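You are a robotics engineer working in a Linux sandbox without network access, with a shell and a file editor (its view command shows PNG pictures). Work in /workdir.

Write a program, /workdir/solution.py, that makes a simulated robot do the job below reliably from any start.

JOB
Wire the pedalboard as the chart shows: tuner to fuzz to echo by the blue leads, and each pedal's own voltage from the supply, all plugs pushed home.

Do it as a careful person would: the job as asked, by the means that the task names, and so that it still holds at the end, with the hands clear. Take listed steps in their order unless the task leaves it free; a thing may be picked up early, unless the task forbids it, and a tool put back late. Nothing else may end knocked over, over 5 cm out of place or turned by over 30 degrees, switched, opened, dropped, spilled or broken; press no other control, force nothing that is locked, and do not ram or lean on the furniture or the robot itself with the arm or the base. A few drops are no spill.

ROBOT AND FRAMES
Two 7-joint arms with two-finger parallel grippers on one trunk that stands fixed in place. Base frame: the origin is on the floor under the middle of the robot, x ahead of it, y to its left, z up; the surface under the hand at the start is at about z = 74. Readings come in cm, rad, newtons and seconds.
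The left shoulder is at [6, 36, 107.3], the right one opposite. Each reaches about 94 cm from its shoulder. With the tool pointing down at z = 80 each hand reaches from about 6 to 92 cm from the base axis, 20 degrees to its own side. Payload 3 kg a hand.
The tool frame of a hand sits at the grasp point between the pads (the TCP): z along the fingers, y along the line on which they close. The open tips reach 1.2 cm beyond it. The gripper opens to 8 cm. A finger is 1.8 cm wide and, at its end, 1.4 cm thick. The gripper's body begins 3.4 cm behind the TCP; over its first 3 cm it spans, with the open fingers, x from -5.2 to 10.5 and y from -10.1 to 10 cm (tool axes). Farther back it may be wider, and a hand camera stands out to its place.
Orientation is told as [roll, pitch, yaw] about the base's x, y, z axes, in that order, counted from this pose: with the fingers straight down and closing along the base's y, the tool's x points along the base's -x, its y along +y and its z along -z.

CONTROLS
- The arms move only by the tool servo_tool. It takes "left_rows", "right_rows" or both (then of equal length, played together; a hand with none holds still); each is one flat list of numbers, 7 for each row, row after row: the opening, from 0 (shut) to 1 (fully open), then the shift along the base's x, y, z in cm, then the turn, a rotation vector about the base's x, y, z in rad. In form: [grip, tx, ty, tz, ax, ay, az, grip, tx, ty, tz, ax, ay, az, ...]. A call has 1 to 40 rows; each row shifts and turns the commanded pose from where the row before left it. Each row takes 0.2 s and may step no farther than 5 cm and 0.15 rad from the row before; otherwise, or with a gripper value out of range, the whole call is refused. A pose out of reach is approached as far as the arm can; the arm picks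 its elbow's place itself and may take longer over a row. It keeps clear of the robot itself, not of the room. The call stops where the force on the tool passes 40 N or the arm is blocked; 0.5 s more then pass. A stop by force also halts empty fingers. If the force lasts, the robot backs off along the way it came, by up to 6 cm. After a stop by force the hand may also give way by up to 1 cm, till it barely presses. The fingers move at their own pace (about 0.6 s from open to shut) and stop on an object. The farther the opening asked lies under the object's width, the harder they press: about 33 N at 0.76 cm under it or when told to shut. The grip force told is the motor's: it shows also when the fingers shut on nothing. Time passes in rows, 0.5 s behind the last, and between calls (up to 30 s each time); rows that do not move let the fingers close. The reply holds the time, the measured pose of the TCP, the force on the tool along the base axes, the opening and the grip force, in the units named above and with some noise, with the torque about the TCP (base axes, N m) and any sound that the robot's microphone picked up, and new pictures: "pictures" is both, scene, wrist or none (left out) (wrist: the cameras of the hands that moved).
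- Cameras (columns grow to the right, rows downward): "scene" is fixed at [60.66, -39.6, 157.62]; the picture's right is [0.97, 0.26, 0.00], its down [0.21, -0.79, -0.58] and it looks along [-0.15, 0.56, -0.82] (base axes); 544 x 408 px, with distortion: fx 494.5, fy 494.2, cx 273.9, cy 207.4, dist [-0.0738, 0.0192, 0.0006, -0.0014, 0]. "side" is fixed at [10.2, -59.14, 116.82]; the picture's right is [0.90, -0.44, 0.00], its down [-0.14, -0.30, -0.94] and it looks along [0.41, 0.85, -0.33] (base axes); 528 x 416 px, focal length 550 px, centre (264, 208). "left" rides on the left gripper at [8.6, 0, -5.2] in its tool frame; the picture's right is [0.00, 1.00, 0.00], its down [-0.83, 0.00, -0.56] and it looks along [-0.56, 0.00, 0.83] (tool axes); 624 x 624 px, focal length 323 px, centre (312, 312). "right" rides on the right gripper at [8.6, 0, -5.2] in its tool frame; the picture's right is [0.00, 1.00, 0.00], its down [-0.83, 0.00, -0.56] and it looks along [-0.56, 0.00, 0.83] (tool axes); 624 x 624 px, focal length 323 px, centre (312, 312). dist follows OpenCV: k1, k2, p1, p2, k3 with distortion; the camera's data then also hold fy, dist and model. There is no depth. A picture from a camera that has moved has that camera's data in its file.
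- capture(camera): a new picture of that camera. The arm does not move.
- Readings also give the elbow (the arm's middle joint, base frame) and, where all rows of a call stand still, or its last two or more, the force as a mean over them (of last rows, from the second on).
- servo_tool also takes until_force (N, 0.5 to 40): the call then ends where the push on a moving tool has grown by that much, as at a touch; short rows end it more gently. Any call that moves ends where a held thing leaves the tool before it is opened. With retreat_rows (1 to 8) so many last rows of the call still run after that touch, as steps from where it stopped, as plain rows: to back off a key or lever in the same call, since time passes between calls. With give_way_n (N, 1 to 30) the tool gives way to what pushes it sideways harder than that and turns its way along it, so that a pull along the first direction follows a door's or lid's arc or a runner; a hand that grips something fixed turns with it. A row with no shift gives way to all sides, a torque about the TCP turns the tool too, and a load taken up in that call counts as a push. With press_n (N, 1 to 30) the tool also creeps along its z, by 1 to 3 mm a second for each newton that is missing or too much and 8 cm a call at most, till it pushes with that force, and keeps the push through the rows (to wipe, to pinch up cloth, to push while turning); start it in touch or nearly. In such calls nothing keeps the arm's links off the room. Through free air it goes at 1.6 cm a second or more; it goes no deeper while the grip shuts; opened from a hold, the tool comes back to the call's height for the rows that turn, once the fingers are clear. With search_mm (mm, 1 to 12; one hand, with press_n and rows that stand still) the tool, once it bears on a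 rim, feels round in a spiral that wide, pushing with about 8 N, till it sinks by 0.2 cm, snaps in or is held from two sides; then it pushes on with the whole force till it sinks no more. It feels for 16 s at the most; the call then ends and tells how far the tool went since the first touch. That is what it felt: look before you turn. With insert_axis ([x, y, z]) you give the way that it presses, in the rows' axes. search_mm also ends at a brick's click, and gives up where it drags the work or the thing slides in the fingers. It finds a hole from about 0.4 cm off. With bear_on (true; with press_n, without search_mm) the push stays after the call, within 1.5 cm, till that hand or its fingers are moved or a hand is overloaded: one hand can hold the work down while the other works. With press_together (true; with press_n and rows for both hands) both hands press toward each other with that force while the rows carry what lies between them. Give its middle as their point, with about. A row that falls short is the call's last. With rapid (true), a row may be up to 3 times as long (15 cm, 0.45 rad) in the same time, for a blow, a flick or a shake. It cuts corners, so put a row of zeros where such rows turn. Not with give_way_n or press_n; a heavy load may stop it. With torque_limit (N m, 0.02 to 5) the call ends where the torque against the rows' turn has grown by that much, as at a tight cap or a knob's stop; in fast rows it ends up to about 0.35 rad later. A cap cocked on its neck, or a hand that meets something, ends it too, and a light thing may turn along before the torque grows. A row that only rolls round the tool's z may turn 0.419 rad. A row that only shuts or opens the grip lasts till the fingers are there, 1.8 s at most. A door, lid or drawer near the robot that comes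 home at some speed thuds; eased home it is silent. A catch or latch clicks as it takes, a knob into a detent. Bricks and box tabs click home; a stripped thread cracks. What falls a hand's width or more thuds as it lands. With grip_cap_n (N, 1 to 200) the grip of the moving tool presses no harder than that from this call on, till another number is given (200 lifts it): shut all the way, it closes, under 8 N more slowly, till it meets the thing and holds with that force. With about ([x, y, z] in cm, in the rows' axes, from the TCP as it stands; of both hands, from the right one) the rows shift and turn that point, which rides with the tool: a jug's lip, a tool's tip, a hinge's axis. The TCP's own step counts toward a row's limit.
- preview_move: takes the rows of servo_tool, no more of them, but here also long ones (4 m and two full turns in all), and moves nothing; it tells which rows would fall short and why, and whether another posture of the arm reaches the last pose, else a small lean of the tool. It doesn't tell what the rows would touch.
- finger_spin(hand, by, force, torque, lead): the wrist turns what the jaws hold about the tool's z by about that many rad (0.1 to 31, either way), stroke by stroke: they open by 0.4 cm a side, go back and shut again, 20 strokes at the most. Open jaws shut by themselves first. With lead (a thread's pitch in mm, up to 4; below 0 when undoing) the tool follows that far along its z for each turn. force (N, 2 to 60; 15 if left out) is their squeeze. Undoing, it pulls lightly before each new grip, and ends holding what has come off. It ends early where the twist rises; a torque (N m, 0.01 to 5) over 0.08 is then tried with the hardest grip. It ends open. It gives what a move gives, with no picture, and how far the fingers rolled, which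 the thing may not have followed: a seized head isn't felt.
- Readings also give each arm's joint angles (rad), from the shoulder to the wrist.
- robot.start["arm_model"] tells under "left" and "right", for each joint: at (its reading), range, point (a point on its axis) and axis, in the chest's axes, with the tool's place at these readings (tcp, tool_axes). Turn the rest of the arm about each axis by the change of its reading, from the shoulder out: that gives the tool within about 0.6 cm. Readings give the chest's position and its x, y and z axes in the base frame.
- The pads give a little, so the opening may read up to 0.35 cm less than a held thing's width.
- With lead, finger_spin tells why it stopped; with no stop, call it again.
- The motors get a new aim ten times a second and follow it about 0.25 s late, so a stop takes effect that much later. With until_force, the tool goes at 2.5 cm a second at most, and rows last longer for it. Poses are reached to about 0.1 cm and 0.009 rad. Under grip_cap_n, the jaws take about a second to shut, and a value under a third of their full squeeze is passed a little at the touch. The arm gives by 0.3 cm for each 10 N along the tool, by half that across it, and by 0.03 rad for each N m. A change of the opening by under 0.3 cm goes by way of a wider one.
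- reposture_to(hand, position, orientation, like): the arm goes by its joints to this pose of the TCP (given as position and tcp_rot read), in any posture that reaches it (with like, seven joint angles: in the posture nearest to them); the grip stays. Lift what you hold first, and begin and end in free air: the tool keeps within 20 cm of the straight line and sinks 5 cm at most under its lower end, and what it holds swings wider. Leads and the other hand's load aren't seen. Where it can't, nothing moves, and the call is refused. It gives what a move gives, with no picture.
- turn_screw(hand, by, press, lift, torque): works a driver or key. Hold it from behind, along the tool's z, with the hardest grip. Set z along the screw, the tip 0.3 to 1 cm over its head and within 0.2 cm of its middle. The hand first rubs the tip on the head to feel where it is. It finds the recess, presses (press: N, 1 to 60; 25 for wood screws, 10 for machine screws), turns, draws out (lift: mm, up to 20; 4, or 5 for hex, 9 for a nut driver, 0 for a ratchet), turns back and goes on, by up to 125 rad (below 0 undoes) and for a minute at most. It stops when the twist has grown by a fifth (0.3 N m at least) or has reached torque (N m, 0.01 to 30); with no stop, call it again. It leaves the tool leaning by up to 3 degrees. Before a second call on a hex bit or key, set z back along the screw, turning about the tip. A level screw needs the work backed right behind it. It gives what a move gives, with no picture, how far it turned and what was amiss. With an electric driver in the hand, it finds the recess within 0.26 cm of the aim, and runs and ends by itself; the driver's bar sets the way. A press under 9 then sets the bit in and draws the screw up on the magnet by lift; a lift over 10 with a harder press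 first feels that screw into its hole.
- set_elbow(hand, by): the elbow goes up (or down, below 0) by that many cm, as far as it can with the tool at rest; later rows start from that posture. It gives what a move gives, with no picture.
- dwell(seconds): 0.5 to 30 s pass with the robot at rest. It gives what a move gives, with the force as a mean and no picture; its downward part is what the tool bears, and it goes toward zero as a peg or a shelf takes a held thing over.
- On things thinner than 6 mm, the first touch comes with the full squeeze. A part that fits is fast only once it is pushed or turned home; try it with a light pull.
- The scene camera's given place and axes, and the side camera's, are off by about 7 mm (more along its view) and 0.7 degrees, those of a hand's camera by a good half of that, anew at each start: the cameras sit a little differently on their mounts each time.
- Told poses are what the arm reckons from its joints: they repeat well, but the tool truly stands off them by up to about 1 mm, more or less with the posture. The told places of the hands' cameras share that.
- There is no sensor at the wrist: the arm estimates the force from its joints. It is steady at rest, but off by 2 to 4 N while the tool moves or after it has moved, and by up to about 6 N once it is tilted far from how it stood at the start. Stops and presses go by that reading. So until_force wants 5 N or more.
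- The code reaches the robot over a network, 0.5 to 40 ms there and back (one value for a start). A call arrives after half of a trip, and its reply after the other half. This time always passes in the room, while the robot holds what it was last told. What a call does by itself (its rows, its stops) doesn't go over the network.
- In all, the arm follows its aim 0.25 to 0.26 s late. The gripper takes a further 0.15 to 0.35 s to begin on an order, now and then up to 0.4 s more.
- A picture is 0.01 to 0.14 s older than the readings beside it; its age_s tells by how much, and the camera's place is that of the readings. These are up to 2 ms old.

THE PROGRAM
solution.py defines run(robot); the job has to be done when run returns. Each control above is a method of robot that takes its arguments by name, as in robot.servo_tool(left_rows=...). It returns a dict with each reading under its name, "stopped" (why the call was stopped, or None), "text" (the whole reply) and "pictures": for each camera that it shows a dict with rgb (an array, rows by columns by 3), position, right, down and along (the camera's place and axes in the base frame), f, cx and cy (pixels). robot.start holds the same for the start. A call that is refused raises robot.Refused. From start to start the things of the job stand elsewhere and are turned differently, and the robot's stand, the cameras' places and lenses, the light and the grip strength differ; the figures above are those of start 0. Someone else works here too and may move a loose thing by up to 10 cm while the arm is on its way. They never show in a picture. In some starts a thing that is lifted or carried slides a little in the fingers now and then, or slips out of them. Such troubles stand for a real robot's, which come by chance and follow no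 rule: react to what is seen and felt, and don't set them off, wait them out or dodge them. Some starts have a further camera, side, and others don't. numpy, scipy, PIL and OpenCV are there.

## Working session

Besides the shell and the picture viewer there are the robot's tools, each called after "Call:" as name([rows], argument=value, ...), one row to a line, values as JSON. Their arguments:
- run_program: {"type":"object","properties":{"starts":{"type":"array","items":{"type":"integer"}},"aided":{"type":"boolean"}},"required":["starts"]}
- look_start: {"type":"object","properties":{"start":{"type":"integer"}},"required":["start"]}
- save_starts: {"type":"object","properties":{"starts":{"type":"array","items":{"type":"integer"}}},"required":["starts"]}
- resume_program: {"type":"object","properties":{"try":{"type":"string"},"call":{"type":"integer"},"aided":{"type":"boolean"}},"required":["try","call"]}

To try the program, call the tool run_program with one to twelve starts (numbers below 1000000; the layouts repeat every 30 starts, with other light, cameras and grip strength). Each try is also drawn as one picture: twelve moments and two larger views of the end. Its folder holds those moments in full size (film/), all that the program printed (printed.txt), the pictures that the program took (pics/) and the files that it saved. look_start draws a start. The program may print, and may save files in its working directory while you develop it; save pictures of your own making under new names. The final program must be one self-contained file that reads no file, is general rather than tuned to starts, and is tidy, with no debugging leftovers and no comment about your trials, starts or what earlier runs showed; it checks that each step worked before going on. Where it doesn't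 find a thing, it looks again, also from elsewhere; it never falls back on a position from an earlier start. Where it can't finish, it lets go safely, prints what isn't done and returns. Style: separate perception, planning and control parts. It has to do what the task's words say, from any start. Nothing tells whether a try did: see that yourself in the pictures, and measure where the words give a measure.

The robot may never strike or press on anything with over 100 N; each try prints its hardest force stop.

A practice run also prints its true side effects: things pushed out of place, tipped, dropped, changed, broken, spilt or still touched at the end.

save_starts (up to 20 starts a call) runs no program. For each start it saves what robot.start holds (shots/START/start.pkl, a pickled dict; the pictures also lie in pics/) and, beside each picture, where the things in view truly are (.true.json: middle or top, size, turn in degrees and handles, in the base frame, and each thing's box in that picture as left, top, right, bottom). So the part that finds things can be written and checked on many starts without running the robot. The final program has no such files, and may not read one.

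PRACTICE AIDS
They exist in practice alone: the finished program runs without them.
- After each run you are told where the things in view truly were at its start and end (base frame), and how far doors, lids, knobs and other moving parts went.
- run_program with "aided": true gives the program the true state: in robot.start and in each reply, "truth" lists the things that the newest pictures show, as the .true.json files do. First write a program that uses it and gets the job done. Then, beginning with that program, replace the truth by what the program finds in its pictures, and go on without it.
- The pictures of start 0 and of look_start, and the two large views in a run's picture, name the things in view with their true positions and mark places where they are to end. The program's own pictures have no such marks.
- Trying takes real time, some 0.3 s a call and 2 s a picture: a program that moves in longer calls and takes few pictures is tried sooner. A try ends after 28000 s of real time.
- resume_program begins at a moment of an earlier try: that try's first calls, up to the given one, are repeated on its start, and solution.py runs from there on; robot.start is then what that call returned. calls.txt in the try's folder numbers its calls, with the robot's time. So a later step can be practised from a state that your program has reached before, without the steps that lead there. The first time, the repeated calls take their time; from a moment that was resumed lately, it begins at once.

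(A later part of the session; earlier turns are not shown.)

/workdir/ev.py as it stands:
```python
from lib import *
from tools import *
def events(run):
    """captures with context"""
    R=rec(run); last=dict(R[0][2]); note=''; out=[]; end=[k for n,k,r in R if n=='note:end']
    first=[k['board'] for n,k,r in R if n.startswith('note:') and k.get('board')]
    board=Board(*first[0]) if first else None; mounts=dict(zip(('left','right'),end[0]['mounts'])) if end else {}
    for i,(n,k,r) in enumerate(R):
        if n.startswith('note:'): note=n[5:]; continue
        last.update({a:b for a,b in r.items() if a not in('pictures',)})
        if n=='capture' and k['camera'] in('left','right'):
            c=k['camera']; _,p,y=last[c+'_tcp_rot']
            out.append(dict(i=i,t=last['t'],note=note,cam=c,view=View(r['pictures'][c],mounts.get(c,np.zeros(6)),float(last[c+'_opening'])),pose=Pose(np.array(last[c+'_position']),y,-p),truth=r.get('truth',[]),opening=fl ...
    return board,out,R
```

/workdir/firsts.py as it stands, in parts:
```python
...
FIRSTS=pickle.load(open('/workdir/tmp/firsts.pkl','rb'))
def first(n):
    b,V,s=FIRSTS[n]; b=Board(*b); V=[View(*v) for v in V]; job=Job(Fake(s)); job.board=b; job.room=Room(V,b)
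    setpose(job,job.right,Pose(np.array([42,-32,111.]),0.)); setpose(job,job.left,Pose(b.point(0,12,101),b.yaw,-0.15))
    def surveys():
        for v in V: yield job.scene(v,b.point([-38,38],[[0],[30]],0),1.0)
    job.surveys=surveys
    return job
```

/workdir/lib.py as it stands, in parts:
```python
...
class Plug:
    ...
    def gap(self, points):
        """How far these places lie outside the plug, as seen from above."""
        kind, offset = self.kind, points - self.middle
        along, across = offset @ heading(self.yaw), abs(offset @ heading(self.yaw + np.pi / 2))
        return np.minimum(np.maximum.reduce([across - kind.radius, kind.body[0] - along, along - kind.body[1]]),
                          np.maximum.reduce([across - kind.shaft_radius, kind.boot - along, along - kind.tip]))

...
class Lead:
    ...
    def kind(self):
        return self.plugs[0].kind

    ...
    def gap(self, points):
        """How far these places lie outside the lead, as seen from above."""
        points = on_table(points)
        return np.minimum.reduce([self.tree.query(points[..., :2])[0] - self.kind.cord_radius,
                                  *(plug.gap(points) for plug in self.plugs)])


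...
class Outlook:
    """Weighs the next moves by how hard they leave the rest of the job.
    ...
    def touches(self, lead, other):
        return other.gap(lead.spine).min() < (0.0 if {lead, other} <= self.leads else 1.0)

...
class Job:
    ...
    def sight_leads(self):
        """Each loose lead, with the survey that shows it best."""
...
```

```bash
cd /workdir && cat src/h_job.py
```

```text
# ======================================================================================
# Control: the job
# ======================================================================================

Choice = namedtuple("Choice", "cost arm grasp move")


class Job:
    MOST_STEPS = 50
    LOOKOUTS = (45, 20), (55, 5), (60, 28), (45, -10)      # x and y of where the hand looks out for the board
    SURVEYS = (0.0, 12.0), (14.0, 14.0), (-14.0, 14.0)     # side and out of where it looks over the table
    SETTLING = 4.0                # seconds till a hanging lead has caught up with the hand
    PROUD = 0.27                  # a plug that stands out so much farther than its neighbours is not home

    def __init__(self, robot):
        self.robot, self.readings, self.sounds = robot, dict(robot.start), set()
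        self.left, self.right = (Arm(robot, side, self.readings, self.sounds) for side in ("left", "right"))
        self.arm = self.left
        self.board = self.room = None
        self.board_doubted = False
        self.filled = []          # sockets with a plug in them, the latest last
        self.unsure = {}          # of these, the ones whose plug may not be home, and by how much
        self.waiting = {}         # the loose leads but the one in work, each with the scene that showed it last
        self.memory = Memory()
        self.landing = None, 0.0  # the socket and the side of the latest landing
        self.undoing = None       # the wire that is being taken out again
        self.troubles = 0
        self.put_back = None      # where the lead in the hand may be laid down

    def run(self):
        for _ in range(self.MOST_STEPS):
            try:
                if self.next_step():
                    print("The pedalboard is wired.")
                    return
            except (Trouble, self.robot.Refused, ValueError) as trouble:    # a fit with no data raises the last
                print("Trouble:", trouble)
                self.troubles += 1
                self.let_go()
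        undone = [f"{left.name} to {right.name}" for left, right in self.open_wires()]
        undone += [f"pushing home the plug in {socket.name}" for socket in self.unsure]
        print("Not done:", ", ".join(undone) or "the last check that all plugs are home")

    def next_step(self):
        """Do the next piece of the work; returns whether the job is done."""
        begun = [wire for wire in self.open_wires() if set(wire) & set(self.filled)]
        if self.room is None:
            self.find_board()
        elif "pop" in self.sounds:
            print("A plug was heard to come out.")
            self.sounds.clear()
            self.inspect()
        elif self.unsure:
            self.reseat(*self.unsure.popitem())
        elif begun:
            self.finish_wire(begun[0])
        elif self.open_wires():
            self.begin_wire()
        elif self.inspect():
            self.arm.park()
            return True
        return False

    def open_wires(self):
        return [wire for wire in CHART if not set(wire) <= set(self.filled)]

    # ---- Looking ----

    def use(self, arm):
        if arm is not self.arm:
            self.arm.park()
            self.arm = arm
        if not arm.calibrated:
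            self.calibrate()

    def overlook(self, side, out):
        self.arm.asked_opening = FULL_OPENING
        self.arm.travel(Pose(self.board.point(side, out, TABLE + 27.0), self.board.yaw, -0.15))
        return self.arm.look()

    def find_board(self):
        """Find the board, at first roughly and then by its sockets, and map the table around it."""
        self.right.park()
        self.arm = self.left
        first_views = [View(picture) for picture in self.robot.start["pictures"].values()]
        self.board = None if self.troubles else search_board(first_views)
        for x, y in np.roll(self.LOOKOUTS, self.troubles, 0):
            if self.board is None:
                self.left.travel(Pose(np.array([x, y, HANG_HEIGHT]), 0.0))
                scene = View(self.robot.capture(camera="scene")["pictures"]["scene"])
                self.board = search_board([self.left.look(), scene])
        if self.board is None:
            raise Trouble("the pedalboard is nowhere to be seen")
        views = [self.overlook(side, 12.0) for side in (12.0, 0.0, -12.0)]
        self.board = search_board(views, self.board) or self.board
        self.calibrate()
        self.room = Room([view.with_mount(self.left.mount) for view in views], self.board)

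    def calibrate(self):
        """Look at the sockets from several sides, to learn how the hand's camera sits."""
        arm, board, views = self.arm, self.board, []
        stands = [(-13, 13, 15, 0.45, 0.25), (-3, 13, 14, -0.4, 0.25), (0, 8, 12, 0, 0),
                  (3, 13, 14, 0.4, 0.25), (13, 13, 15, -0.45, 0.25)]
        if arm is self.right:
            stands = [(-24, 13, 15, 0.5, 0.25), (-18, 9, 13, 0.0, 0.1), (-12, 13, 14, -0.3, 0.25),
                      (-12, 12, 13, 0.5, 0.25), (-6, 12, 14, 0.1, 0.25)]
        for side, out, height, turn, tilt in stands:
            pose = Pose(board.point(side, out, TABLE + height), board.yaw + turn, tilt)
            if arm.reaches(pose):
                arm.travel(pose)
                views.append(arm.look())
        doubt = [1.0, 1.0, 0.05, 0.05] if arm is self.left else [0.1, 0.1, 0.05, 0.004]
        empty = [socket for socket in SOCKETS.values() if socket not in self.filled]
        board, mount, agreeing = fit_sockets(views, board, empty, arm.mount, doubt,
                                             [0.4, 0.4, 0.5, 0.008, 0.008, 0.008], 1.0)
        if len(agreeing) < 4:
            raise Trouble(f"the {arm.side} camera does not find the sockets")
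        arm.mount, arm.calibrated = mount, True
        if arm is self.left:
            self.board = board

    def check_board(self, view):
        """Find the board anew if this overview shows it elsewhere; returns an overview to go by."""
        rough = search_board([view], self.board)
        if rough and (np.linalg.norm(rough.origin - self.board.origin) > 2.0 or abs(rough.yaw - self.board.yaw) > 0.08):
            print("The board has moved.")
            self.board = rough
        elif not self.board_doubted:
            return view
        self.board_doubted = False
        try:
            self.calibrate()
        except Trouble:
            self.room = None
            raise
        return self.overlook(*self.SURVEYS[0])

    def scene(self, view, around, margin, least=LIKELY_PLUG):
        ground = Ground(view, self.board, Grid.around(around.reshape(-1, 3), margin, 10))
        plugs = [plug for kind in (PATCH, POWER) for plug in find_plugs(ground, self.room, kind, least)]
        return Scene(self.board, self.room, ground, plugs, frozenset(self.filled))

    def surveys(self):
        """Scenes of the whole table, each from another stand."""
        self.use(self.left)
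        for side, out in self.SURVEYS:
            view = self.check_board(self.overlook(side + 3.0 * np.sin(2.0 * self.troubles), out))
            yield self.scene(view, self.board.point([-38, 38], [[0], [30]], 0), 1.0)

    def watch(self, socket):
        """A view of the plug in this socket from above."""
        poses = [watch_pose(self.board, socket)]
        self.use(self.left if self.left.reaches(*poses) else self.right)
        self.arm.asked_opening = FULL_OPENING
        self.arm.travel(*poses)
        return self.arm.look()

    def inspect(self):
        """Look at every plug from close by; returns whether all are home."""
        sockets = sorted(self.filled, key=lambda socket: -socket.side)
        views = {socket: self.watch(socket) for socket in sockets}
        gaps = {socket: seat_gap([views[near] for near in sockets if abs(near.side - socket.side) < 6.0],
                                 self.board, socket) for socket in sockets}
        for socket, gap in gaps.items():
            around = sorted(sockets, key=lambda other: abs(other.side - socket.side))[1:4]
            if gap - min(np.median([gaps[other] for other in around] or 0.0), 0.3) > self.PROUD:
                self.unsure[socket] = gap
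        return not self.unsure

    # ---- Choosing what to do next ----

    def choose(self, options, arms=None):
        """Of (cost, grasp, move) options the cheapest that an arm can do, as a Choice; or None."""
        price = cache(self.memory.price)
        ranked = sorted((Choice(cost + price(grasp) + 0.8 * (arm is self.right), arm, grasp, move)
                         for cost, grasp, move in options if price(grasp) < FAIR_GRASP + LEEWAY
                         for arm in arms or (self.left, self.right)), key=lambda choice: choice.cost)
        failures = Counter()
        for choice in ranked:
            _, arm, grasp, move = choice
            tries = (arm, grasp), (arm, grasp, getattr(move, "socket", None)), (arm, move)
            if max(failures[key] for key in tries) < 6:
                poses = move.poses(self.board, grasp.pose)
                if not arm.reaches(*poses[:2]):
                    failures[arm, grasp] += 6
                elif arm.reaches(*poses):
                    return choice
                elif not any(map(arm.barred, poses)):
                    failures.update(tries[1:])
        return None

    def sight_leads(self):
        """Each loose lead, with the survey that shows it best."""
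        kinds, found, scenes = Counter(wire[0].kind for wire in self.open_wires()), {}, []
        for scene in self.surveys():
            scenes.append(scene)
            found.update({lead: scene for lead in scene.loose_leads()})
            leads = distinct_leads(sorted(found, key=lambda lead: -lead.clearness), kinds)
            if sum(len(lead.plugs) == 2 and lead.clearness > CLEAR_LEAD for lead in leads) == kinds.total():
                break
        for scene, kind in product(scenes, kinds):
            missing = sum(lead.kind is kind for lead in leads) < kinds[kind]
            if missing and (lead := find_by_bend(scene.ground, kind, scene.unclaimed(kind, leads))):
                found[lead] = scene
                leads.append(lead)
        if not leads:
            raise Trouble("no loose lead is to be seen")
        return {lead: replace(found[lead], lead=lead, others=frozenset(leads) - {lead}) for lead in leads}

    def decide(self, leads):
        """The lead to go on with and how, or None for how if a wire has to make way for it.

        A lead that cannot be taken well is dealt with first, as every further wire makes that harder.
        """
        memory, outlook = self.memory, Outlook(next(iter(leads.values())), leads, self.memory)
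        choices = {lead: choice for lead in leads if (choice := self.choose(outlook.moves(lead)))}
        stuck = [lead for lead in leads if lead not in choices and not (choices and outlook.waits(lead))]
        surely_stuck = [lead for lead in stuck if lead.sure or not choices]
        for lead in outlook.in_way(surely_stuck):
            if choice := memory.shuffles < 4 and self.choose(outlook.moves(lead, stuck=surely_stuck)):
                return lead, choice
        for lead in surely_stuck:
            drag = memory.drags < 3 and self.choose(outlook.drags(lead, 0.0 if choices else LEEWAY))
            if choice := drag or self.choose(outlook.moves(lead, LEEWAY)):
                return lead, choice
        for lead in stuck:
            if choice := memory.drags < 7 and self.choose(outlook.rakes(lead)):
                return lead, choice
        for lead in surely_stuck:
            if outlook.wired and memory.undone.total() < 4 and (outlook.trapped(lead) or not choices):
                return lead, None
        if not choices:
            memory.drags = 0
            raise Trouble("no loose lead can be taken")
        return min(choices.items(), key=lambda pair: pair[1].cost)

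    def begin_wire(self):
        self.waiting = self.sight_leads()
        lead, choice = self.decide(self.waiting)
        if choice is None:
            return self.unwire(wire_over(lead, self.waiting[lead], self.filled))
        scene = self.waiting.pop(lead)
        if isinstance(choice.move, Slide):
            return self.drag(lead, choice) if choice.grasp.width else self.rake(lead, choice)
        return self.carry(scene, choice) if choice.move.plug else self.carry_by_cord(lead, choice)

    def finish_wire(self, wire):
        done, socket = sorted(wire, key=lambda socket: socket not in self.filled)
        kinds = Counter(other[0].kind for other in self.open_wires() if other is not wire)
        strangers = [plug for lead in self.waiting if lead.kind is socket.kind and lead.whole for plug in lead.plugs]
        for scene in self.surveys():
            own = None if wire is self.undoing else find_other_end(
                scene.ground, scene.plugs_of(socket.kind), seated_plug(self.board, done),
                strangers if kinds[socket.kind] else None)
            if own or wire is self.undoing:
                break
        sights = {lead: scene for lead in scene.loose_leads()
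                  if len(lead.plugs) == 2 and not (own and lead.repeats(own))} | self.waiting
        self.waiting = {lead: sights[lead] for lead in distinct_leads(sights, kinds)}
        if own:
            scene, move = replace(scene, others=frozenset(self.waiting)), Carry(own.plugs[0], socket)
            if choice := self.choose((0.0, grasp, move) for grasp in plug_grasps(scene, move.plug)):
                return self.carry(scene, choice)
        self.memory.landings.append(self.landing)
        again = wire is not self.undoing and len(self.memory.failed_landings(done)) < 2
        outlook = Outlook(replace(scene, filled=scene.filled - {done}), self.waiting, self.memory)
        choice = self.choose(outlook.withdrawals(wire, done, again))
        if choice is None:
            raise Trouble(f"the other plug of the lead in {done.name} cannot be taken")
        return self.lay_again(done, choice)

    # ---- Handling ----

    def carry(self, scene, choice):
        """Look at a plug from close by, take it, and put it into its socket or lay it down elsewhere."""
        _, arm, grasp, move = choice
        goal = move.socket.name if move.socket else "a better place"
        print(f"Taking a {move.plug.kind.name} plug to {goal} with the {arm.side} hand.")
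        poses = move.poses(self.board, grasp.pose)
        overhead = (poses[0].shifted(ahead * heading(grasp.pose.yaw)) for ahead in (5.0, 2.5, 0.0))
        overhead = next((pose for pose in overhead
                         if scene.clearance(pose, grasp.opening) > 0 and arm.reaches(pose, *poses)), poses[0])
        with self.memory.trying(grasp):
            self.approach(arm, grasp, (overhead, *poses))
            _, _, grasp, move = self.look_closely(scene, choice)
        with self.memory.trying(grasp):
            arm.prepare(*move.poses(self.board, grasp.pose))
            self.deliver(move, Hold.of(move.plug, self.take(grasp)))

    def look_closely(self, survey, choice):
        """The same choice, set right by a view from above its plug."""
        _, arm, grasp, move = choice
        scene = self.scene(arm.look(), move.plug.middle, 9.0, least=0.5)
        scene = replace(scene, lead=survey.lead, others=survey.others)
        plug = next((plug for plug in scene.plugs if plug.same_as(move.plug)), None)
        if plug is None:
            raise Trouble("the plug is not where it was seen")
        move = replace(move, plug=plug)
        options = ((0.7 * abs(other.pose.yaw - grasp.pose.yaw), other, move) for other in plug_grasps(scene, plug))
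        if choice := self.choose(options, [arm]):
            return choice
        raise Trouble("there is no room for the fingers")

    def carry_by_cord(self, lead, choice):
        _, arm, grasp, move = choice
        print(f"Taking a {lead.kind.name} cord to a better place with the {arm.side} hand.")
        with self.memory.trying(grasp):
            self.approach(arm, grasp, move.poses(self.board, grasp.pose))
            self.take(grasp)
            self.deliver(move, None)

    def drag(self, lead, choice):
        _, arm, grasp, move = choice
        print(f"Dragging a {lead.kind.name} lead into the open with the {arm.side} hand.")
        self.memory.drags += 1
        with self.memory.trying(grasp):
            self.approach(arm, grasp, move.poses(self.board, grasp.pose))
            start, self.put_back = self.take(grasp), None
            end = move.end(start).shifted(DRAG_HEIGHT * UP)
            if arm.try_move(start.toward(end, 0.2).at_height(end.position[2]), end, speed=2.5, until_force=8.0):
                self.board_doubted = True
                raise Trouble("the lead is caught or has slipped out")
            self.open_and_rise()

    def rake(self, lead, choice):
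        """Draw the shut fingers over the table. Where they stand on the lead, they are lowered again farther on."""
        _, arm, grasp, move = choice
        print(f"Raking a {lead.kind.name} lead away from the board with the {arm.side} hand.")
        self.memory.drags += 1
        self.memory.mishaps.append(grasp.pose)
        self.approach(arm, grasp, move.poses(self.board, grasp.pose))
        arm.move(grasp.pose.at_height(TABLE + 6.0))
        for step in range(4):
            arm.try_move(grasp.pose.shifted(step / 4 * move.shift + 0.1 * UP), speed=2.5, until_force=6.0)
            if arm.try_move(arm.pose.shifted(move.shift / 4), speed=2.5, until_force=10.0):
                self.board_doubted = True
                break
        self.open_and_rise()

    def take_plugged(self, plug, shift):
        """Take a plug that sticks in a socket, with a hand that can then shift it; returns the hand's pose."""
        slide = Slide(shift)
        choice = self.choose((0.0, socket_grasp(plug, tilt), slide) for tilt in (0.0, 0.2))
        if choice is None:
            raise Trouble("a plug in its socket is out of reach")
        self.approach(choice.arm, choice.grasp, slide.poses(self.board, choice.grasp.pose))
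        return self.take(choice.grasp)

    def unwire(self, wire):
        """Draw out one plug of a finished wire; the lead is then laid aside by the other."""
        socket = max(wire, key=self.filled.index)
        print(f"Unplugging {socket.name} to make way for another lead.")
        self.memory.undone[wire] += 1
        self.take_plugged(seated_plug(self.board, socket), -6.0 * heading(self.board.yaw))
        self.draw_out(socket)
        self.undoing, self.put_back = wire, None
        self.open_and_rise()

    def lay_again(self, socket, choice):
        """Pull a lead's only plug out again and let the lead down anew."""
        _, arm, grasp, move = choice
        print(f"Laying the lead in {socket.name} again with the {arm.side} hand.")
        self.approach(arm, grasp, move.poses(self.board, grasp.pose))
        hold = Hold.of(move.plug, self.take(grasp))
        self.draw_out(socket)
        self.undoing = None
        self.deliver(move, hold)

    def reseat(self, socket, gap):
        """Push home a plug that stands out of its socket by about `gap`; if it does not snap, put it in anew."""
        gap = seat_gap([self.watch(socket)], self.board, socket, gap)
        if gap == np.inf:
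            self.filled.remove(socket)
            raise Trouble(f"the plug has come out of {socket.name}")
        print(f"Pushing the plug in {socket.name} home.")
        plug, shift = seated_plug(self.board, socket), gap * heading(self.board.yaw)
        plug = replace(plug, middle=plug.middle - shift)
        pose = self.take_plugged(plug, shift)
        if self.push(pose.shifted(shift), plug.kind, search=False):
            return self.release(socket)
        self.draw_out(socket)
        return self.plug_in(socket, Hold.of(plug, pose))

    def approach(self, arm, grasp, poses):
        self.use(arm)
        arm.asked_opening = grasp.opening
        arm.prepare(*poses)
        arm.move(poses[0])

    def take(self, grasp):
        """Go down on a thing and shut the fingers; returns the pose in which they hold it."""
        arm, height = self.arm, grasp.pose.position[2]
        arm.asked_opening = grasp.opening
        arm.move(grasp.pose.at_height(FREE_HEIGHT), grasp.pose.at_height(max(TABLE + 6.0, height + 2.5)))
        if arm.try_move(grasp.pose, speed=2.5, eased=True, until_force=8.0):
            if arm.pose.position[2] > height + max(grasp.width / 2 - 0.1, 0.35):
                raise Trouble("something is in the way of the fingers")
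            arm.try_move(arm.pose.shifted(0.08 * UP))
        arm.set_opening(0.0)
        opening = arm.opening
        if not grasp.width - 0.3 < opening < grasp.width + 0.12:
            arm.set_opening(grasp.opening)
            raise Trouble(f"the fingers shut to {opening:.2f} cm, not to {grasp.width:.2f} cm")
        pose = arm.pose
        self.put_back = pose if height < PEDAL_BOTTOM else None
        if grasp.retreat:
            arm.try_move(pose.shifted(0.2 * UP - grasp.retreat * heading(pose.yaw)), speed=2.5, until_force=8.0)
        return pose

    def draw_out(self, socket):
        arm = self.arm
        drawn = arm.pose.shifted(-(socket.kind.tip + 1.0) * heading(arm.pose.yaw))
        if arm.try_move(drawn, speed=2.5, until_force=30.0):
            self.unsure[socket] = 0.5
            raise Trouble(f"the plug does not come out of {socket.name}")
        self.filled.remove(socket)
        self.sounds.clear()
        self.put_back = Landing(socket.side).laid(self.board, arm.pose.tilt)

    def deliver(self, move, hold):
        """Carry the held plug where it is to go. Near plugged leads, feel for a snag while lifting."""
        arm, start = self.arm, self.arm.pose
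        up, down = move.route(self.board, start)
        if len(self.open_wires()) == len(CHART):
            arm.move(*up, speed=12.0, within=4.0)
        elif arm.try_move(*up, speed=2.5, until_force=8.0):
            raise Trouble("the lead is caught or has slipped out")
        if move.landing is None:
            arm.move(*down, speed=12.0)
        else:
            self.put_back = move.landing.laid(self.board, start.tilt)
            self.landing = move.socket, move.landing.side
            arm.move(down[0], speed=14.0, turn_rate=0.6, eased=True, within=4.0)
            self.robot.dwell(seconds=self.SETTLING)
            arm.move(*down[1:], speed=10.0)
        self.memory.drags = 0
        if move.socket is None:
            self.memory.shuffles += 1
            self.put_down(wide=move.plug is None)
        else:
            self.plug_in(move.socket, hold)
            if move.landing is None:
                self.memory.shuffles, self.memory.landings = 0, []

    def sight(self, socket, hold):
        """Look over the held plug at its socket; returns how the plug is held and where the board truly is."""
        arm = self.arm
        for lower in (0.0, 0.9):
            arm.move(ready_pose(self.board, socket, hold.tilt).shifted(-lower * UP), speed=10.0)
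            view = View(arm.look().picture, arm.mount)
            hold, match = measure_hold(view, arm.pose, hold)
            if match < 0.25 or not -0.25 < hold.tilt < 0.5:
                raise Trouble("the plug does not sit well in the fingers")
            tip = arm.pose.position + arm.pose.axes @ hold.middle + socket.kind.tip * heading(self.board.yaw)
            hidden = view.cast(tip, self.board.origin[2] - 0.9)
            board, _, agreeing = fit_sockets([view], self.board, [socket], arm.mount,
                                             [0.2, 0.2, 0.2, 0.001], [0] * 6, 0.7)
            if agreeing and (lower or self.board.local(hidden)[1] > 1.0):
                return hold, board
        self.board_doubted = True
        raise Trouble(f"{socket.name} is not where it was")

    def plug_in(self, socket, hold):
        """Put the held plug into a socket. Only its snap tells that it is home."""
        arm, kind = self.arm, socket.kind
        for attempt in range(3):
            hold, board = self.sight(socket, hold)
            above, lined_up, home = way_in(board, socket, hold)
            short = -finger_room(board, home)
            if short > 0.4 * (kind.tip - kind.seated):
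                raise Trouble("the plug has slid too far back in the fingers")
            arm.move(above, lined_up, speed=8.0)
            snapped = self.push(home, kind, search=attempt > 0)
            gap = (home.position - arm.pose.position) @ heading(board.yaw)
            if snapped:
                return self.release(socket)
            if short > -0.2 and abs(gap - short) < 0.4:
                self.unsure[socket] = gap
                return self.release(socket)
            arm.move(lined_up, above, speed=5.0)
        raise Trouble(f"the plug does not go into {socket.name}")

    def push(self, home, kind, search):
        """Push the lined-up plug in, as far as the fingers allow; returns whether it snapped home.

        A plug that has gone in askew is set straight by a little lowering or raising of the hand.
        """
        arm, ahead = self.arm, heading(home.yaw)
        deepest = home.shifted(min(1.3, finger_room(self.board, home) + 0.5) * ahead)
        self.sounds.discard("snap")
        if search:
            arm.send([[0.0] * 6] * 5, press_n=kind.push - 2, search_mm=4, insert_axis=ahead.tolist())
        else:
            arm.try_move(deepest, speed=1.5, until_force=kind.push)
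        start = arm.pose
        for rise in (-0.3, 0.3):
            if "snap" not in self.sounds:
                eased = start.shifted(rise * UP - 0.25 * ahead)
                further = max((deepest.position - eased.position) @ ahead, 0.3)
                arm.try_move(eased, eased.shifted(further * ahead), speed=1.5, until_force=kind.push)
        return "snap" in self.sounds

    def release(self, socket):
        if socket not in self.filled:
            self.filled.append(socket)
        self.put_back = None
        self.open_and_rise()

    def put_down(self, wide=False):
        """Lay down what the hand holds. A cord's bend may spring up; it slips past fingers that open wide."""
        arm, place = self.arm, self.put_back
        self.put_back = None
        self.memory.laid.append(self.board.local(place.position)[0])
        arm.try_move(place.at_height(np.clip(arm.pose.position[2], TABLE + 7.0, FREE_HEIGHT)),
                     place.at_height(TABLE + 5.0), speed=10.0)
        if arm.try_move(place.shifted(0.15 * UP), speed=2.5, eased=True, until_force=7.0):
            arm.try_move(arm.pose.shifted(0.4 * UP))
        if wide:
            arm.set_opening(3.6)
        self.open_and_rise()

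    def open_and_rise(self):
        """Let go and rise. If a plugged cord hangs on a finger, go down again and turn out of it."""
        arm = self.arm
        if arm.asked_opening == 0.0:
            arm.set_opening(arm.opening + 0.9)
        low = arm.pose.at_height(FREE_HEIGHT)
        if arm.pose.position[2] < FREE_HEIGHT - 0.5:
            arm.move(low, speed=10.0)
        high = low.at_height(SHED_HEIGHT)
        if not self.filled or arm.pose.position[2] > SHED_HEIGHT - 0.5 or not arm.reaches(high):
            return
        arm.asked_opening = FULL_OPENING
        arm.prepare(high)
        for turn in (0.8, -0.8, 1.4, -1.4):
            if not arm.try_move(arm.pose.at_height(SHED_HEIGHT), speed=2.5, until_force=7.0):
                return
            print("A cord hangs on a finger.")
            self.board_doubted = True
            arm.try_move(low, replace(low, yaw=low.yaw + turn).shifted(3.0 * heading(self.board.yaw)), speed=8.0)
        raise Trouble("a cord does not come off the fingers")

    def let_go(self):
        """Lay down what the hand holds, and rise."""
        try:
            if self.put_back and self.arm.asked_opening == 0.0 and self.arm.opening > 0.2:
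                self.put_down()
            self.open_and_rise()
        except (Trouble, self.robot.Refused) as trouble:
            print("Trouble while letting go:", trouble)


def run(robot):
    Job(robot).run()
```

```bash
cd /workdir && cat t13.py tmp/sub.py && cat src/g_arm.py && cat tmp/plan_new.txt | head -80
```

```text
from firsts import *
from rp import say,sayg,state,survey_scene
import time
from multiprocessing import Pool
def tell(b,g,p):
    at='%.0f,%.0f '%b.local(g.pose.position)+'c%.1f'%g.cost
    if isinstance(p,Slide): return 'DRAG %s y%.1f by %.0f,%.0f'%(at,wrap(g.pose.yaw-b.yaw),*b.local(b.origin+p.shift))+' turn %.1f'%p.turn
    return '%s %s>%s land %.0f%s'%(p.plug.kind.name if p.plug else 'CORD%.1f'%g.width,at,p.socket.name if p.socket else 'LAY',p.landing.side,' lean' if p.landing.lean else '')
def seq(o,b,wired,leads,lays,shown=None):
    txt=[]
    while leads:
        opts=[]
        for lead in leads:
            others=leads-{lead}; wires=[w for w in CHART if w not in wired and w[0].kind is lead.kind]; lift=o.lift_cost(lead,wired,others)
            takes={p:o.take_cost(lead,p,wired,others) for p in lead.plugs+((None,) if lead in o.leads else ())}
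            for plug,spot in takes.items():
                at='(%.0f,%.0f)'%b.local(plug.middle) if plug else '(U%.0f,%.0f)'%b.local(lead.apex.position)
                for w in wires:
                    rest=o.remainder(wired|{w},others,lays)
                    if plug:
                        for la,side in o.landings(w,lead.bend(plug),wired,others)[:1]:
                            opts.append((lift+spot+la+rest+MISREAD_COST*lead.doubt,'%s%+d%s[%.1f %.1f %.1f]'%('BCDA'[CHART.index(w)],lead.bend(plug),at,spot,lift,la),wired|{w},others,lays))
                    if lead in o.leads: opts.append((lift+spot+LAY_COST+RETRY_COST+rest,'%s??%s[%.1f %.1f]'%('BCDA'[CHART.index(w)],at,spot,lift),wired|{w},others,lays))
                if wires and lays and lead in o.leads:
                    for laid,side in o.slots.items():
                        if laid.kind is lead.kind and o.lay_cost(laid,wired,others)<LAY_COST+1:
                            opts.append((lift+spot+o.lay_cost(laid,wired,others)+o.remainder(wired,others|{laid},lays-1),'lay%s>%.0f[%.1f %.1f]'%(at,side,spot,lift),wired,others|{laid},lays-1))
        if not opts: break
        _,t,wired,leads,lays=min(opts,key=lambda x:x[0]); txt.append(t)
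    return ' '.join(txt)
def plan(job,leads):
    sc=next(iter(leads.values()))
    b=job.board; t=time.time()
    try: lead,c=job.decide(leads)
    except Trouble as e: return 'TROUBLE %s'%e
    t2=time.time(); o=Outlook(sc,leads,job.memory); sides=sorted(set(o.slots.values()))
    out='%s L%.0f R%.0f %s %.0fs | '%(''.join(l.kind.name[2]+str(len(l.plugs))+'?'*int(l.doubt>0.15) for l in leads),sides[-1],sides[0],c and '%s %.1f %s'%(c.arm.side[0],c.cost,tell(b,c.grasp,c.move)),t2-t)
    if not c: return out+'UNWIRE '+wire_over(lead,sc,job.filled)[0].name
    others=o.leads-{lead}
    if isinstance(c.move,Slide): return out
    if c.move.socket: return out+seq(o,b,sc.wires|{w for w in CHART if c.move.socket in w},others,2)
    side=c.move.landing.side-c.move.landing.aside
    return out+seq(o,b,sc.wires,others|{min((l for l in o.slots if l.kind is lead.kind),key=lambda l:abs(o.slots[l]-side))},1)
def one(a):
    if ':' in a:
        run,t,*laid=a.split(':'); job,e=state(run,float(t)); job.memory.laid=[float(x) for x in laid]
        import rp; es=[x for x in rp._cache[run][1] if e['t']<=x['t']<e['t']+6 and x['pose'].position[2]>100]
        job.surveys=lambda:(survey_scene(job,x) for x in es); return a+' '+plan(job,job.sight_leads())
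    job=first(int(a)); return a+' '+plan(job,job.sight_leads())
if __name__=='__main__':
    with Pool(2) as p:
        for line in p.imap(one,sys.argv[1:] or [str(n) for n in sorted(FIRSTS)]): print(line,flush=True)
def sub(path,old,new,count=1):
    path='/workdir/src/'+path
    s=open(path).read(); assert old in s,(path,old); open(path,'w').write(s.replace(old,new,count))
def between(path,start,end,new):
    path='/workdir/src/'+path
    s=open(path).read(); i=s.index(start); j=s.index(end,i) if end else len(s); open(path,'w').write(s[:i]+new+s[j:])
# ======================================================================================
# Control: one arm
# ======================================================================================

class Arm:
    """Moves one hand. Both arms share `readings`, the robot's newest reply, and the `sounds` heard lately."""
    ROW_TIME, MOST_ROWS = 0.2, 40
    PARKS = {"left": (38.0, 32.0), "right": (34.0, -42.0)}
    HAND_ROOM = 15.0              # from the line along which the parked hand opens

    def __init__(self, robot, side, readings, sounds):
        self.robot, self.side, self.readings, self.sounds = robot, side, readings, sounds
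        self.kinematics = Kinematics(readings["arm_model"][side], np.array(readings["chest position"]),
                                     readings["chest axes"])
        self.asked_opening = FULL_OPENING
        self.mount, self.calibrated = np.zeros(6), False

    def read(self, name):
        return np.array(self.readings[f"{self.side}_{name}"], float)

    @property
    def pose(self):
        _, pitch, yaw = self.read("tcp_rot")
        return Pose(self.read("position"), yaw, -pitch)

    @property
    def opening(self):
        return float(self.read("opening"))

    def note(self, reply):
        self.readings.update(reply)
        self.sounds.update(sound for sound in ("snap", "pop") if sound in str(reply.get("heard", "")))

    def look(self):
        self.note(self.robot.capture(camera=self.side))
        return View(self.readings["pictures"][self.side], self.mount, self.opening)

    def send(self, steps, **options):
        """Run rows of shift and turn; returns why they were stopped, or None."""
        rows = [float(value) for step in steps for value in (self.asked_opening / FULL_OPENING, *step)]
        self.note(self.robot.servo_tool(**{f"{self.side}_rows": rows}, **options))
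        return self.readings["stopped"]

    def try_move(self, *poses, speed=22.0, turn_rate=0.7, eased=False, **options):
        """Go through these poses; returns why the arm was stopped, or None."""
        start, steps = self.pose, []
        position = start.position
        axes = Rotation.from_euler("xyz", self.read("tcp_rot")).as_matrix() * [-1, 1, -1]
        for end in poses:
            for pose in glide(start, end, speed * self.ROW_TIME, turn_rate * self.ROW_TIME, eased):
                steps.append([*(pose.position - position), *Rotation.from_matrix(pose.axes @ axes.T).as_rotvec()])
                position, axes = pose.position, pose.axes
            start = end
        for first in range(0, len(steps), self.MOST_ROWS):
            if self.send(steps[first:first + self.MOST_ROWS], **options):
                break
        return self.readings["stopped"]

    def move(self, *poses, within=1.0, **options):
        stopped = self.try_move(*poses, **options)
        if stopped or np.linalg.norm(self.pose.position - poses[-1].position) > within:
            raise Trouble(f"the {self.side} hand did not get there: {stopped or 'out of reach'}")

    def set_opening(self, opening):
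        self.asked_opening = opening
        self.send([[0.0] * 6])

    def barred(self, pose):
        """Whether this pose is plainly out of reach, or too near where the other hand is parked."""
        hand = pose.position - [[0.0], [15.0]] * pose.axes[:, 2]
        x, y = abs(hand[:, :2] - self.PARKS["right" if self.side == "left" else "left"]).T
        return self.kinematics.too_far(pose) or np.hypot(x, np.maximum(y - 10.0, 0)).min() < self.HAND_ROOM

    def posture_for(self, poses):
        if any(map(self.barred, poses)):
            return None
        return self.kinematics.posture_for(self.read("joint angles"), self.pose, poses)

    def reaches(self, *poses):
        return self.posture_for(poses) is not None

    def prepare(self, *poses):
        """In free air, swing the elbow to where it suits all of these poses."""
        joints = self.posture_for(poses)
        if joints is None:
            raise Trouble(f"the {self.side} arm has no posture for this move")
        if abs(joints - self.read("joint angles")).max() > 0.01:
            self.reposture(self.read("position"), self.read("tcp_rot"), joints)

    def reposture(self, position, orientation, joints):
        self.note(self.robot.reposture_to(hand=self.side, position=position.tolist(),
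                                          orientation=orientation.tolist(), like=joints.tolist()))

    def travel(self, pose):
        """Go to a pose through free air. An arm that has wound itself up first goes back to its resting posture.

        Where no change of posture is to be had, the arm finds its own way.
        """
        rest = np.array([42.0, 16.0 * self.kinematics.outward, TABLE + 37.0])
        with suppress(Trouble, self.robot.Refused):
            if not self.reaches(pose):
                self.try_move(self.pose.at_height(TABLE + 32.0))
                self.reposture(rest, STILL, self.kinematics.rest)
            self.prepare(pose)
        self.move(pose)

    def park(self):
        """Go up and aside, out of the other arm's way."""
        self.asked_opening = FULL_OPENING
        self.travel(Pose(np.array([*self.PARKS[self.side], TABLE + 37.0]), 0.0))
0 u2u2a2a2 L20 R-25 l 6.9 CORD0.6 -6,10 c0.7>LAY land -24 7s | B+1(13,17)[0.0 0.0 0.4] C+1(-17,15)[0.0 0.3 0.9] D-1(8,12)[0.5 1.0 0.1] A+1(-26,9)[0.1 0.0 0.1]
1 u2a2u2a2 L20 R-27 l 12.1 CORD0.4 -9,16 c0.7>LAY land -23 7s | lay(U4,4)>-14[2.8 0.0] C-1(9,10)[1.4 0.0 0.5] B-1(-11,9)[0.0 0.0 0.3] D-1(-19,9)[0.0 0.0 0.1] A+1(16,18)[0.0 0.2 0.3]
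2 a2u2u2a2 L24 R-22 l 3.5 blue -16,9 c0.3>echo in land -2 6s | C+1(-11,20)[0.0 1.1 0.5] D-1(25,12)[0.0 0.0 0.1] A+1(23,18)[0.0 0.0 0.1]
3 a2u2a2u2? L21 R-26 l 9.6 blue 11,16 c0.0>echo in land -3 7s | lay(U-8,18)>16[0.1 0.4] D-1(5,12)[0.0 2.3 1.6] C+1(-20,20)[0.0 1.0 0.1] A+1(13,9)[0.0 0.0 0.1]
4 u2a2a2u2 L20 R-28 l 8.3 CORD0.4 -1,11 c0.3>LAY land -20 7s | C-1(10,7)[0.7 0.0 0.5] B-1(21,15)[0.0 0.3 0.3] D-1(-16,9)[0.1 0.0 0.1] A+1(-27,7)[0.0 1.0 0.3]
5 a2u2u2a2 L24 R-22 l 9.4 CORD0.6 -1,14 c0.5>LAY land -21 7s | A+1(-13,8)[2.1 0.0 1.9] C-1(-9,12)[0.0 0.1 0.5] B-1(-18,9)[0.1 0.0 0.3] D-1(23,10)[0.1 1.0 0.1]
6 a2u2u2a2 L26 R-21 l 2.8 blue -14,12 c0.0>echo in land -3 7s | A+1(20,16)[0.0 0.0 0.9] C+1(-11,20)[0.0 0.4 0.6] D-1(26,5)[0.2 0.5 0.1]
7 a2a2u2u2 L23 R-24 l 4.4 blue -22,8 c1.3>fuzz out land -6 10s | D-1(17,11)[0.3 0.5 0.5] A+1(13,18)[0.0 0.7 0.5] C+1(-24,23)[0.0 0.0 0.6]
8 a2u2u2a2 L16 R-30 l 7.1 CORD0.6 1,8 c0.5>LAY land -28 11s | C-1(4,14)[0.0 0.0 1.5] B-1(15,20)[0.0 0.0 0.8] D-1(-20,14)[0.0 0.7 0.1] A+1(-30,9)[0.1 0.0 0.7]
9 a2u2u2a2 L30 R-16 l 6.9 blue -8,12 c0.1>echo in land -8 8s | C+1(-9,19)[0.1 2.3 1.3] D-1(15,8)[0.7 1.0 0.1] A+1(23,12)[0.0 0.0 0.1]
10 a2a2u2u2 L22 R-24 l 4.3 blue -18,9 c1.5>echo in land -3 7s | C+1(14,11)[0.3 0.5 0.1] A+1(18,19)[0.0 0.0 0.5] D-1(-13,14)[0.5 0.7 0.1]
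11 a2u2u2a2 L22 R-24 l 9.4 blue 18,19 c0.0>fuzz out land -6 7s | lay(U-3,5)>20[1.6 0.5] D-1(10,8)[1.0 0.5 1.9] C+1(-25,17)[0.0 0.5 0.1] A+1(18,9)[0.0 0.0 0.1]
12 a2a2u2u2 L28 R-18 l 5.0 blue -13,9 c1.0>echo in land -5 12s | A+1(21,13)[0.0 0.0 0.9] C+1(-9,19)[1.0 0.5 0.6] D-1(26,8)[0.0 0.5 0.1]
13 u2u2a2a2 L22 R-23 l 6.1 blue -21,9 c1.2>echo in land -3 7s | D-1(10,10)[1.8 0.5 1.2] C+1(-22,17)[0.0 1.0 0.2] A+1(17,18)[0.0 0.0 0.1]
14 a2a2u2u2 L21 R-26 l 19.7 black -25,13 c0.5>LAY land 23 7s | B-1(-16,6)[12.0 0.1 0.3] D-1(13,11)[0.7 0.5 0.5] C+1(18,9)[0.0 0.0 0.5] A+1(6,18)[0.4 1.0 0.1]
15 a2u2a2u2 L25 R-22 l 5.0 black -6,23 c1.1>supply 9 V land 1 8s | B-1(-13,8)[0.2 0.4 0.3] D-1(20,9)[0.7 0.5 0.1] A+1(23,19)[0.0 0.0 0.1]
16 a2u2u2a1 L26 R-20 l 7.4 CORD0.6 -0,8 c0.2>LAY land -14 7s | A-1(12,19)[0.0 0.0 2.1] C+1(-4,19)[0.0 0.7 0.7] B-1(-11,9)[0.0 0.0 0.3] D-1(29,10)[0.0 0.5 0.1]
17 u2a2a2u2 L24 R-22 l 3.6 DRAG -15,6 c1.6 y0.4 by -4,8 turn 0.9 8s | 
18 a2u2u2a2 L24 R-23 l 9.1 blue 22,12 c0.0>LAY land 20 7s | B+1(-19,8)[2.0 0.0 0.9] C+1(-20,17)[0.0 0.5 0.5] D-1(14,10)[0.9 1.0 0.1] A+1(19,9)[0.0 0.0 0.1]
19 a2a2u2u2 L27 R-20 l 9.2 blue 15,14 c0.2>tuner out land 7 8s | lay(U2,6)>-14[0.1 0.0] C-1(-4,14)[0.0 0.5 0.5] B-1(-11,9)[0.0 0.0 0.3] D-1(24,7)[0.2 0.8 0.1]
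20 a2u2a2u2 L22 R-25 l 6.2 blue -11,9 c1.6>echo in land -3 7s | C+1(-25,20)[0.0 0.3 1.3] D-1(18,9)[1.7 1.0 0.1] A+1(21,13)[0.0 0.1 0.1]
21 u2a2u2a2? L18 R-29 l 6.3 blue -25,7 c0.7>echo in land -8 7s | C+1(11,11)[1.0 0.1 1.6] D-1(-25,11)[0.1 0.0 0.1] A+1(18,14)[0.0 0.6 0.5]
22 u2a2a2u2 L18 R-28 l 4.1 blue 8,22 c0.0>fuzz out land -2 7s | C+1(17,8)[1.7 0.5 0.1] A+1(-27,8)[0.1 0.5 0.9] D-1(-17,15)[0.0 0.0 0.1]
23 a2u2u2a2 L20 R-28 l 5.2 blue 7,14 c0.5>echo in land -8 7s | C+1(17,10)[0.6 0.1 0.1] A+1(-17,11)[0.4 1.0 0.7] D-1(-28,3)[0.8 0.5 0.1]
24 a2u2a2u2 L24 R-22 l 7.3 blue 14,11 c0.2>fuzz in land 19 7s | lay(U-4,2)>-20[1.2 0.0] C-1(-12,12)[0.0 0.0 0.5] B-1(-17,9)[0.1 0.0 0.3] D-1(24,8)[0.1 0.8 0.1]
25 a2a2u2u2 L21 R-25 l 9.2 CORD0.6 1,6 c3.2>LAY land -23 lean 7s | B+1(6,15)[0.0 0.3 0.3] C+1(-17,20)[0.0 0.5 0.1] D-1(16,13)[0.0 1.0 0.1] A+1(-26,9)[0.5 0.0 0.1]
26 u2u2a2a2 L28 R-19 l 10.5 blue 23,15 c0.0>LAY land 23 7s | lay(U1,9)>-17[0.1 0.0] C-1(-8,16)[0.7 1.8 0.5] B-1(-14,9)[0.2 0.0 0.3] D-1(16,10)[0.2 0.7 0.1] A+1(22,9)[0.0 0.0 0.1]
27 a2u2a2u2 L24 R-24 l 6.6 blue -20,8 c1.0>echo in land -6 7s | D-1(20,8)[1.0 0.3 1.5] A+1(17,13)[0.0 0.1 0.5] C+1(-23,19)[0.1 1.0 0.6]
28 a2a2u2u2 L22 R-25 l 7.1 CORD0.4 3,6 c1.0>LAY land 17 7s | B+1(-23,10)[0.0 0.0 0.3] C+1(-18,18)[0.0 0.5 0.5] D-1(21,9)[0.2 0.5 0.1] A+1(18,13)[0.0 0.0 0.1]
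29 a2a2u2u2 L22 R-25 l 8.7 CORD0.4 0,6 c1.2>LAY land 21 7s | B+1(11,12)[0.0 1.8 0.4] C+1(16,9)[0.0 0.0 0.1] A+1(-19,13)[0.3 1.0 0.5] D-1(-25,18)[0.0 0.3 0.1]
```

```bash
cd /workdir && cat firsts.py && cat > tmp/link.py <<'EOF'
import sys; sys.path.insert(0,'/workdir')
from firsts import *
from multiprocessing import Pool
def one(n):
    job=first(n); leads=job.sight_leads(); o=Outlook(next(iter(leads.values())),leads,job.memory)
    out=[]
    L=list(leads)
    for i,a in enumerate(L):
        for b in L[i+1:]:
            if a.kind is b.kind and o.touches(a,b):
                g=b.gap(a.spine)<0
                out.append('%s x%d'%(a.kind.name,(np.diff(np.r_[0,g.astype(int)])==1).sum()))
    return n,out
if __name__=='__main__':
    with Pool(2) as p:
        for r in p.imap(one,sorted(FIRSTS)):
            if r[1]: print(r,flush=True)
EOF
python tmp/link.py; ls runs | grep -E "start(19|49|79|109|139|29|59|89|119|149)$"; cat tmp/lay2.py
```

```text
from t12 import *
from ev import events
import pickle,os
def _make():
    out={}
    for run in RUNS:
        b,m,V,T,s=dataset(run); out[int(run.split('start')[1])]=((b.origin,b.yaw),[(v.picture,m,v.opening) for v in (V['survey'][1],V['survey'][0],V['survey'][2])],{k:v for k,v in s.items() if k!='pictures'})
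    for n in (11,14,15,19,21,23,25,26,29):
        b,E,R=events('018_start%d'%n); m=[k for a,k,r in R if a=='note:end'][0]['mounts'][0]
        out[n]=((b.origin,b.yaw),[(e['view'].picture,m,e['opening']) for e in E[-3:]],{k:v for k,v in R[0][2].items() if k!='pictures'})
    pickle.dump(out,open('/workdir/tmp/firsts.pkl','wb'))
if not os.path.exists('/workdir/tmp/firsts.pkl'): _make()
FIRSTS=pickle.load(open('/workdir/tmp/firsts.pkl','rb'))
def first(n):
    b,V,s=FIRSTS[n]; b=Board(*b); V=[View(*v) for v in V]; job=Job(Fake(s)); job.board=b; job.room=Room(V,b)
    setpose(job,job.right,Pose(np.array([42,-32,111.]),0.)); setpose(job,job.left,Pose(b.point(0,12,101),b.yaw,-0.15))
    def surveys():
        for v in V: yield job.scene(v,b.point([-38,38],[[0],[30]],0),1.0)
    job.surveys=surveys
    return job
(3, ['black x4'])
(4, ['black x12'])
(9, ['black x4'])
(19, ['blue x8'])
(26, ['black x13'])
(29, ['blue x8'])
018_start19
018_start29
030_start19
032_start29
035_start79
035_start89
036_start109
036_start119
037_start139
037_start149
import sys; sys.path.insert(0,'/workdir')
from ev import *
ims=[]
for run in sys.argv[1:]:
    b,E,R=events(run); last=-9
    for e in E:
        if e['pose'].position[2]>100 and abs(b.local(e['pose'].position)[0])<4 and e['t']-last>9:
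            last=e['t']
            S,O=np.meshgrid(np.arange(36,-38,-0.125),np.arange(-4,28,0.125))
            im=e['view'].sample(e['view'].rgb,b.point(S,O,74.6))
            im=np.uint8(255*(im/255)**0.8)
            for s in range(-30,31,10):
                for d in (0,10,20): cv2.circle(im,(int((36-s)*8),int((d+4)*8)),2,(255,255,255),-1)
            cv2.putText(im,run[4:]+' t%.0f'%e['t'],(5,20),0,0.7,(255,255,0),2); ims.append(im)
sheet(ims,5,"tmp/a.png",0.66)
```

```bash
cd /workdir && python tmp/lay2.py 036_start109 036_start119 037_start149 && echo ok
```

```text
ok
```

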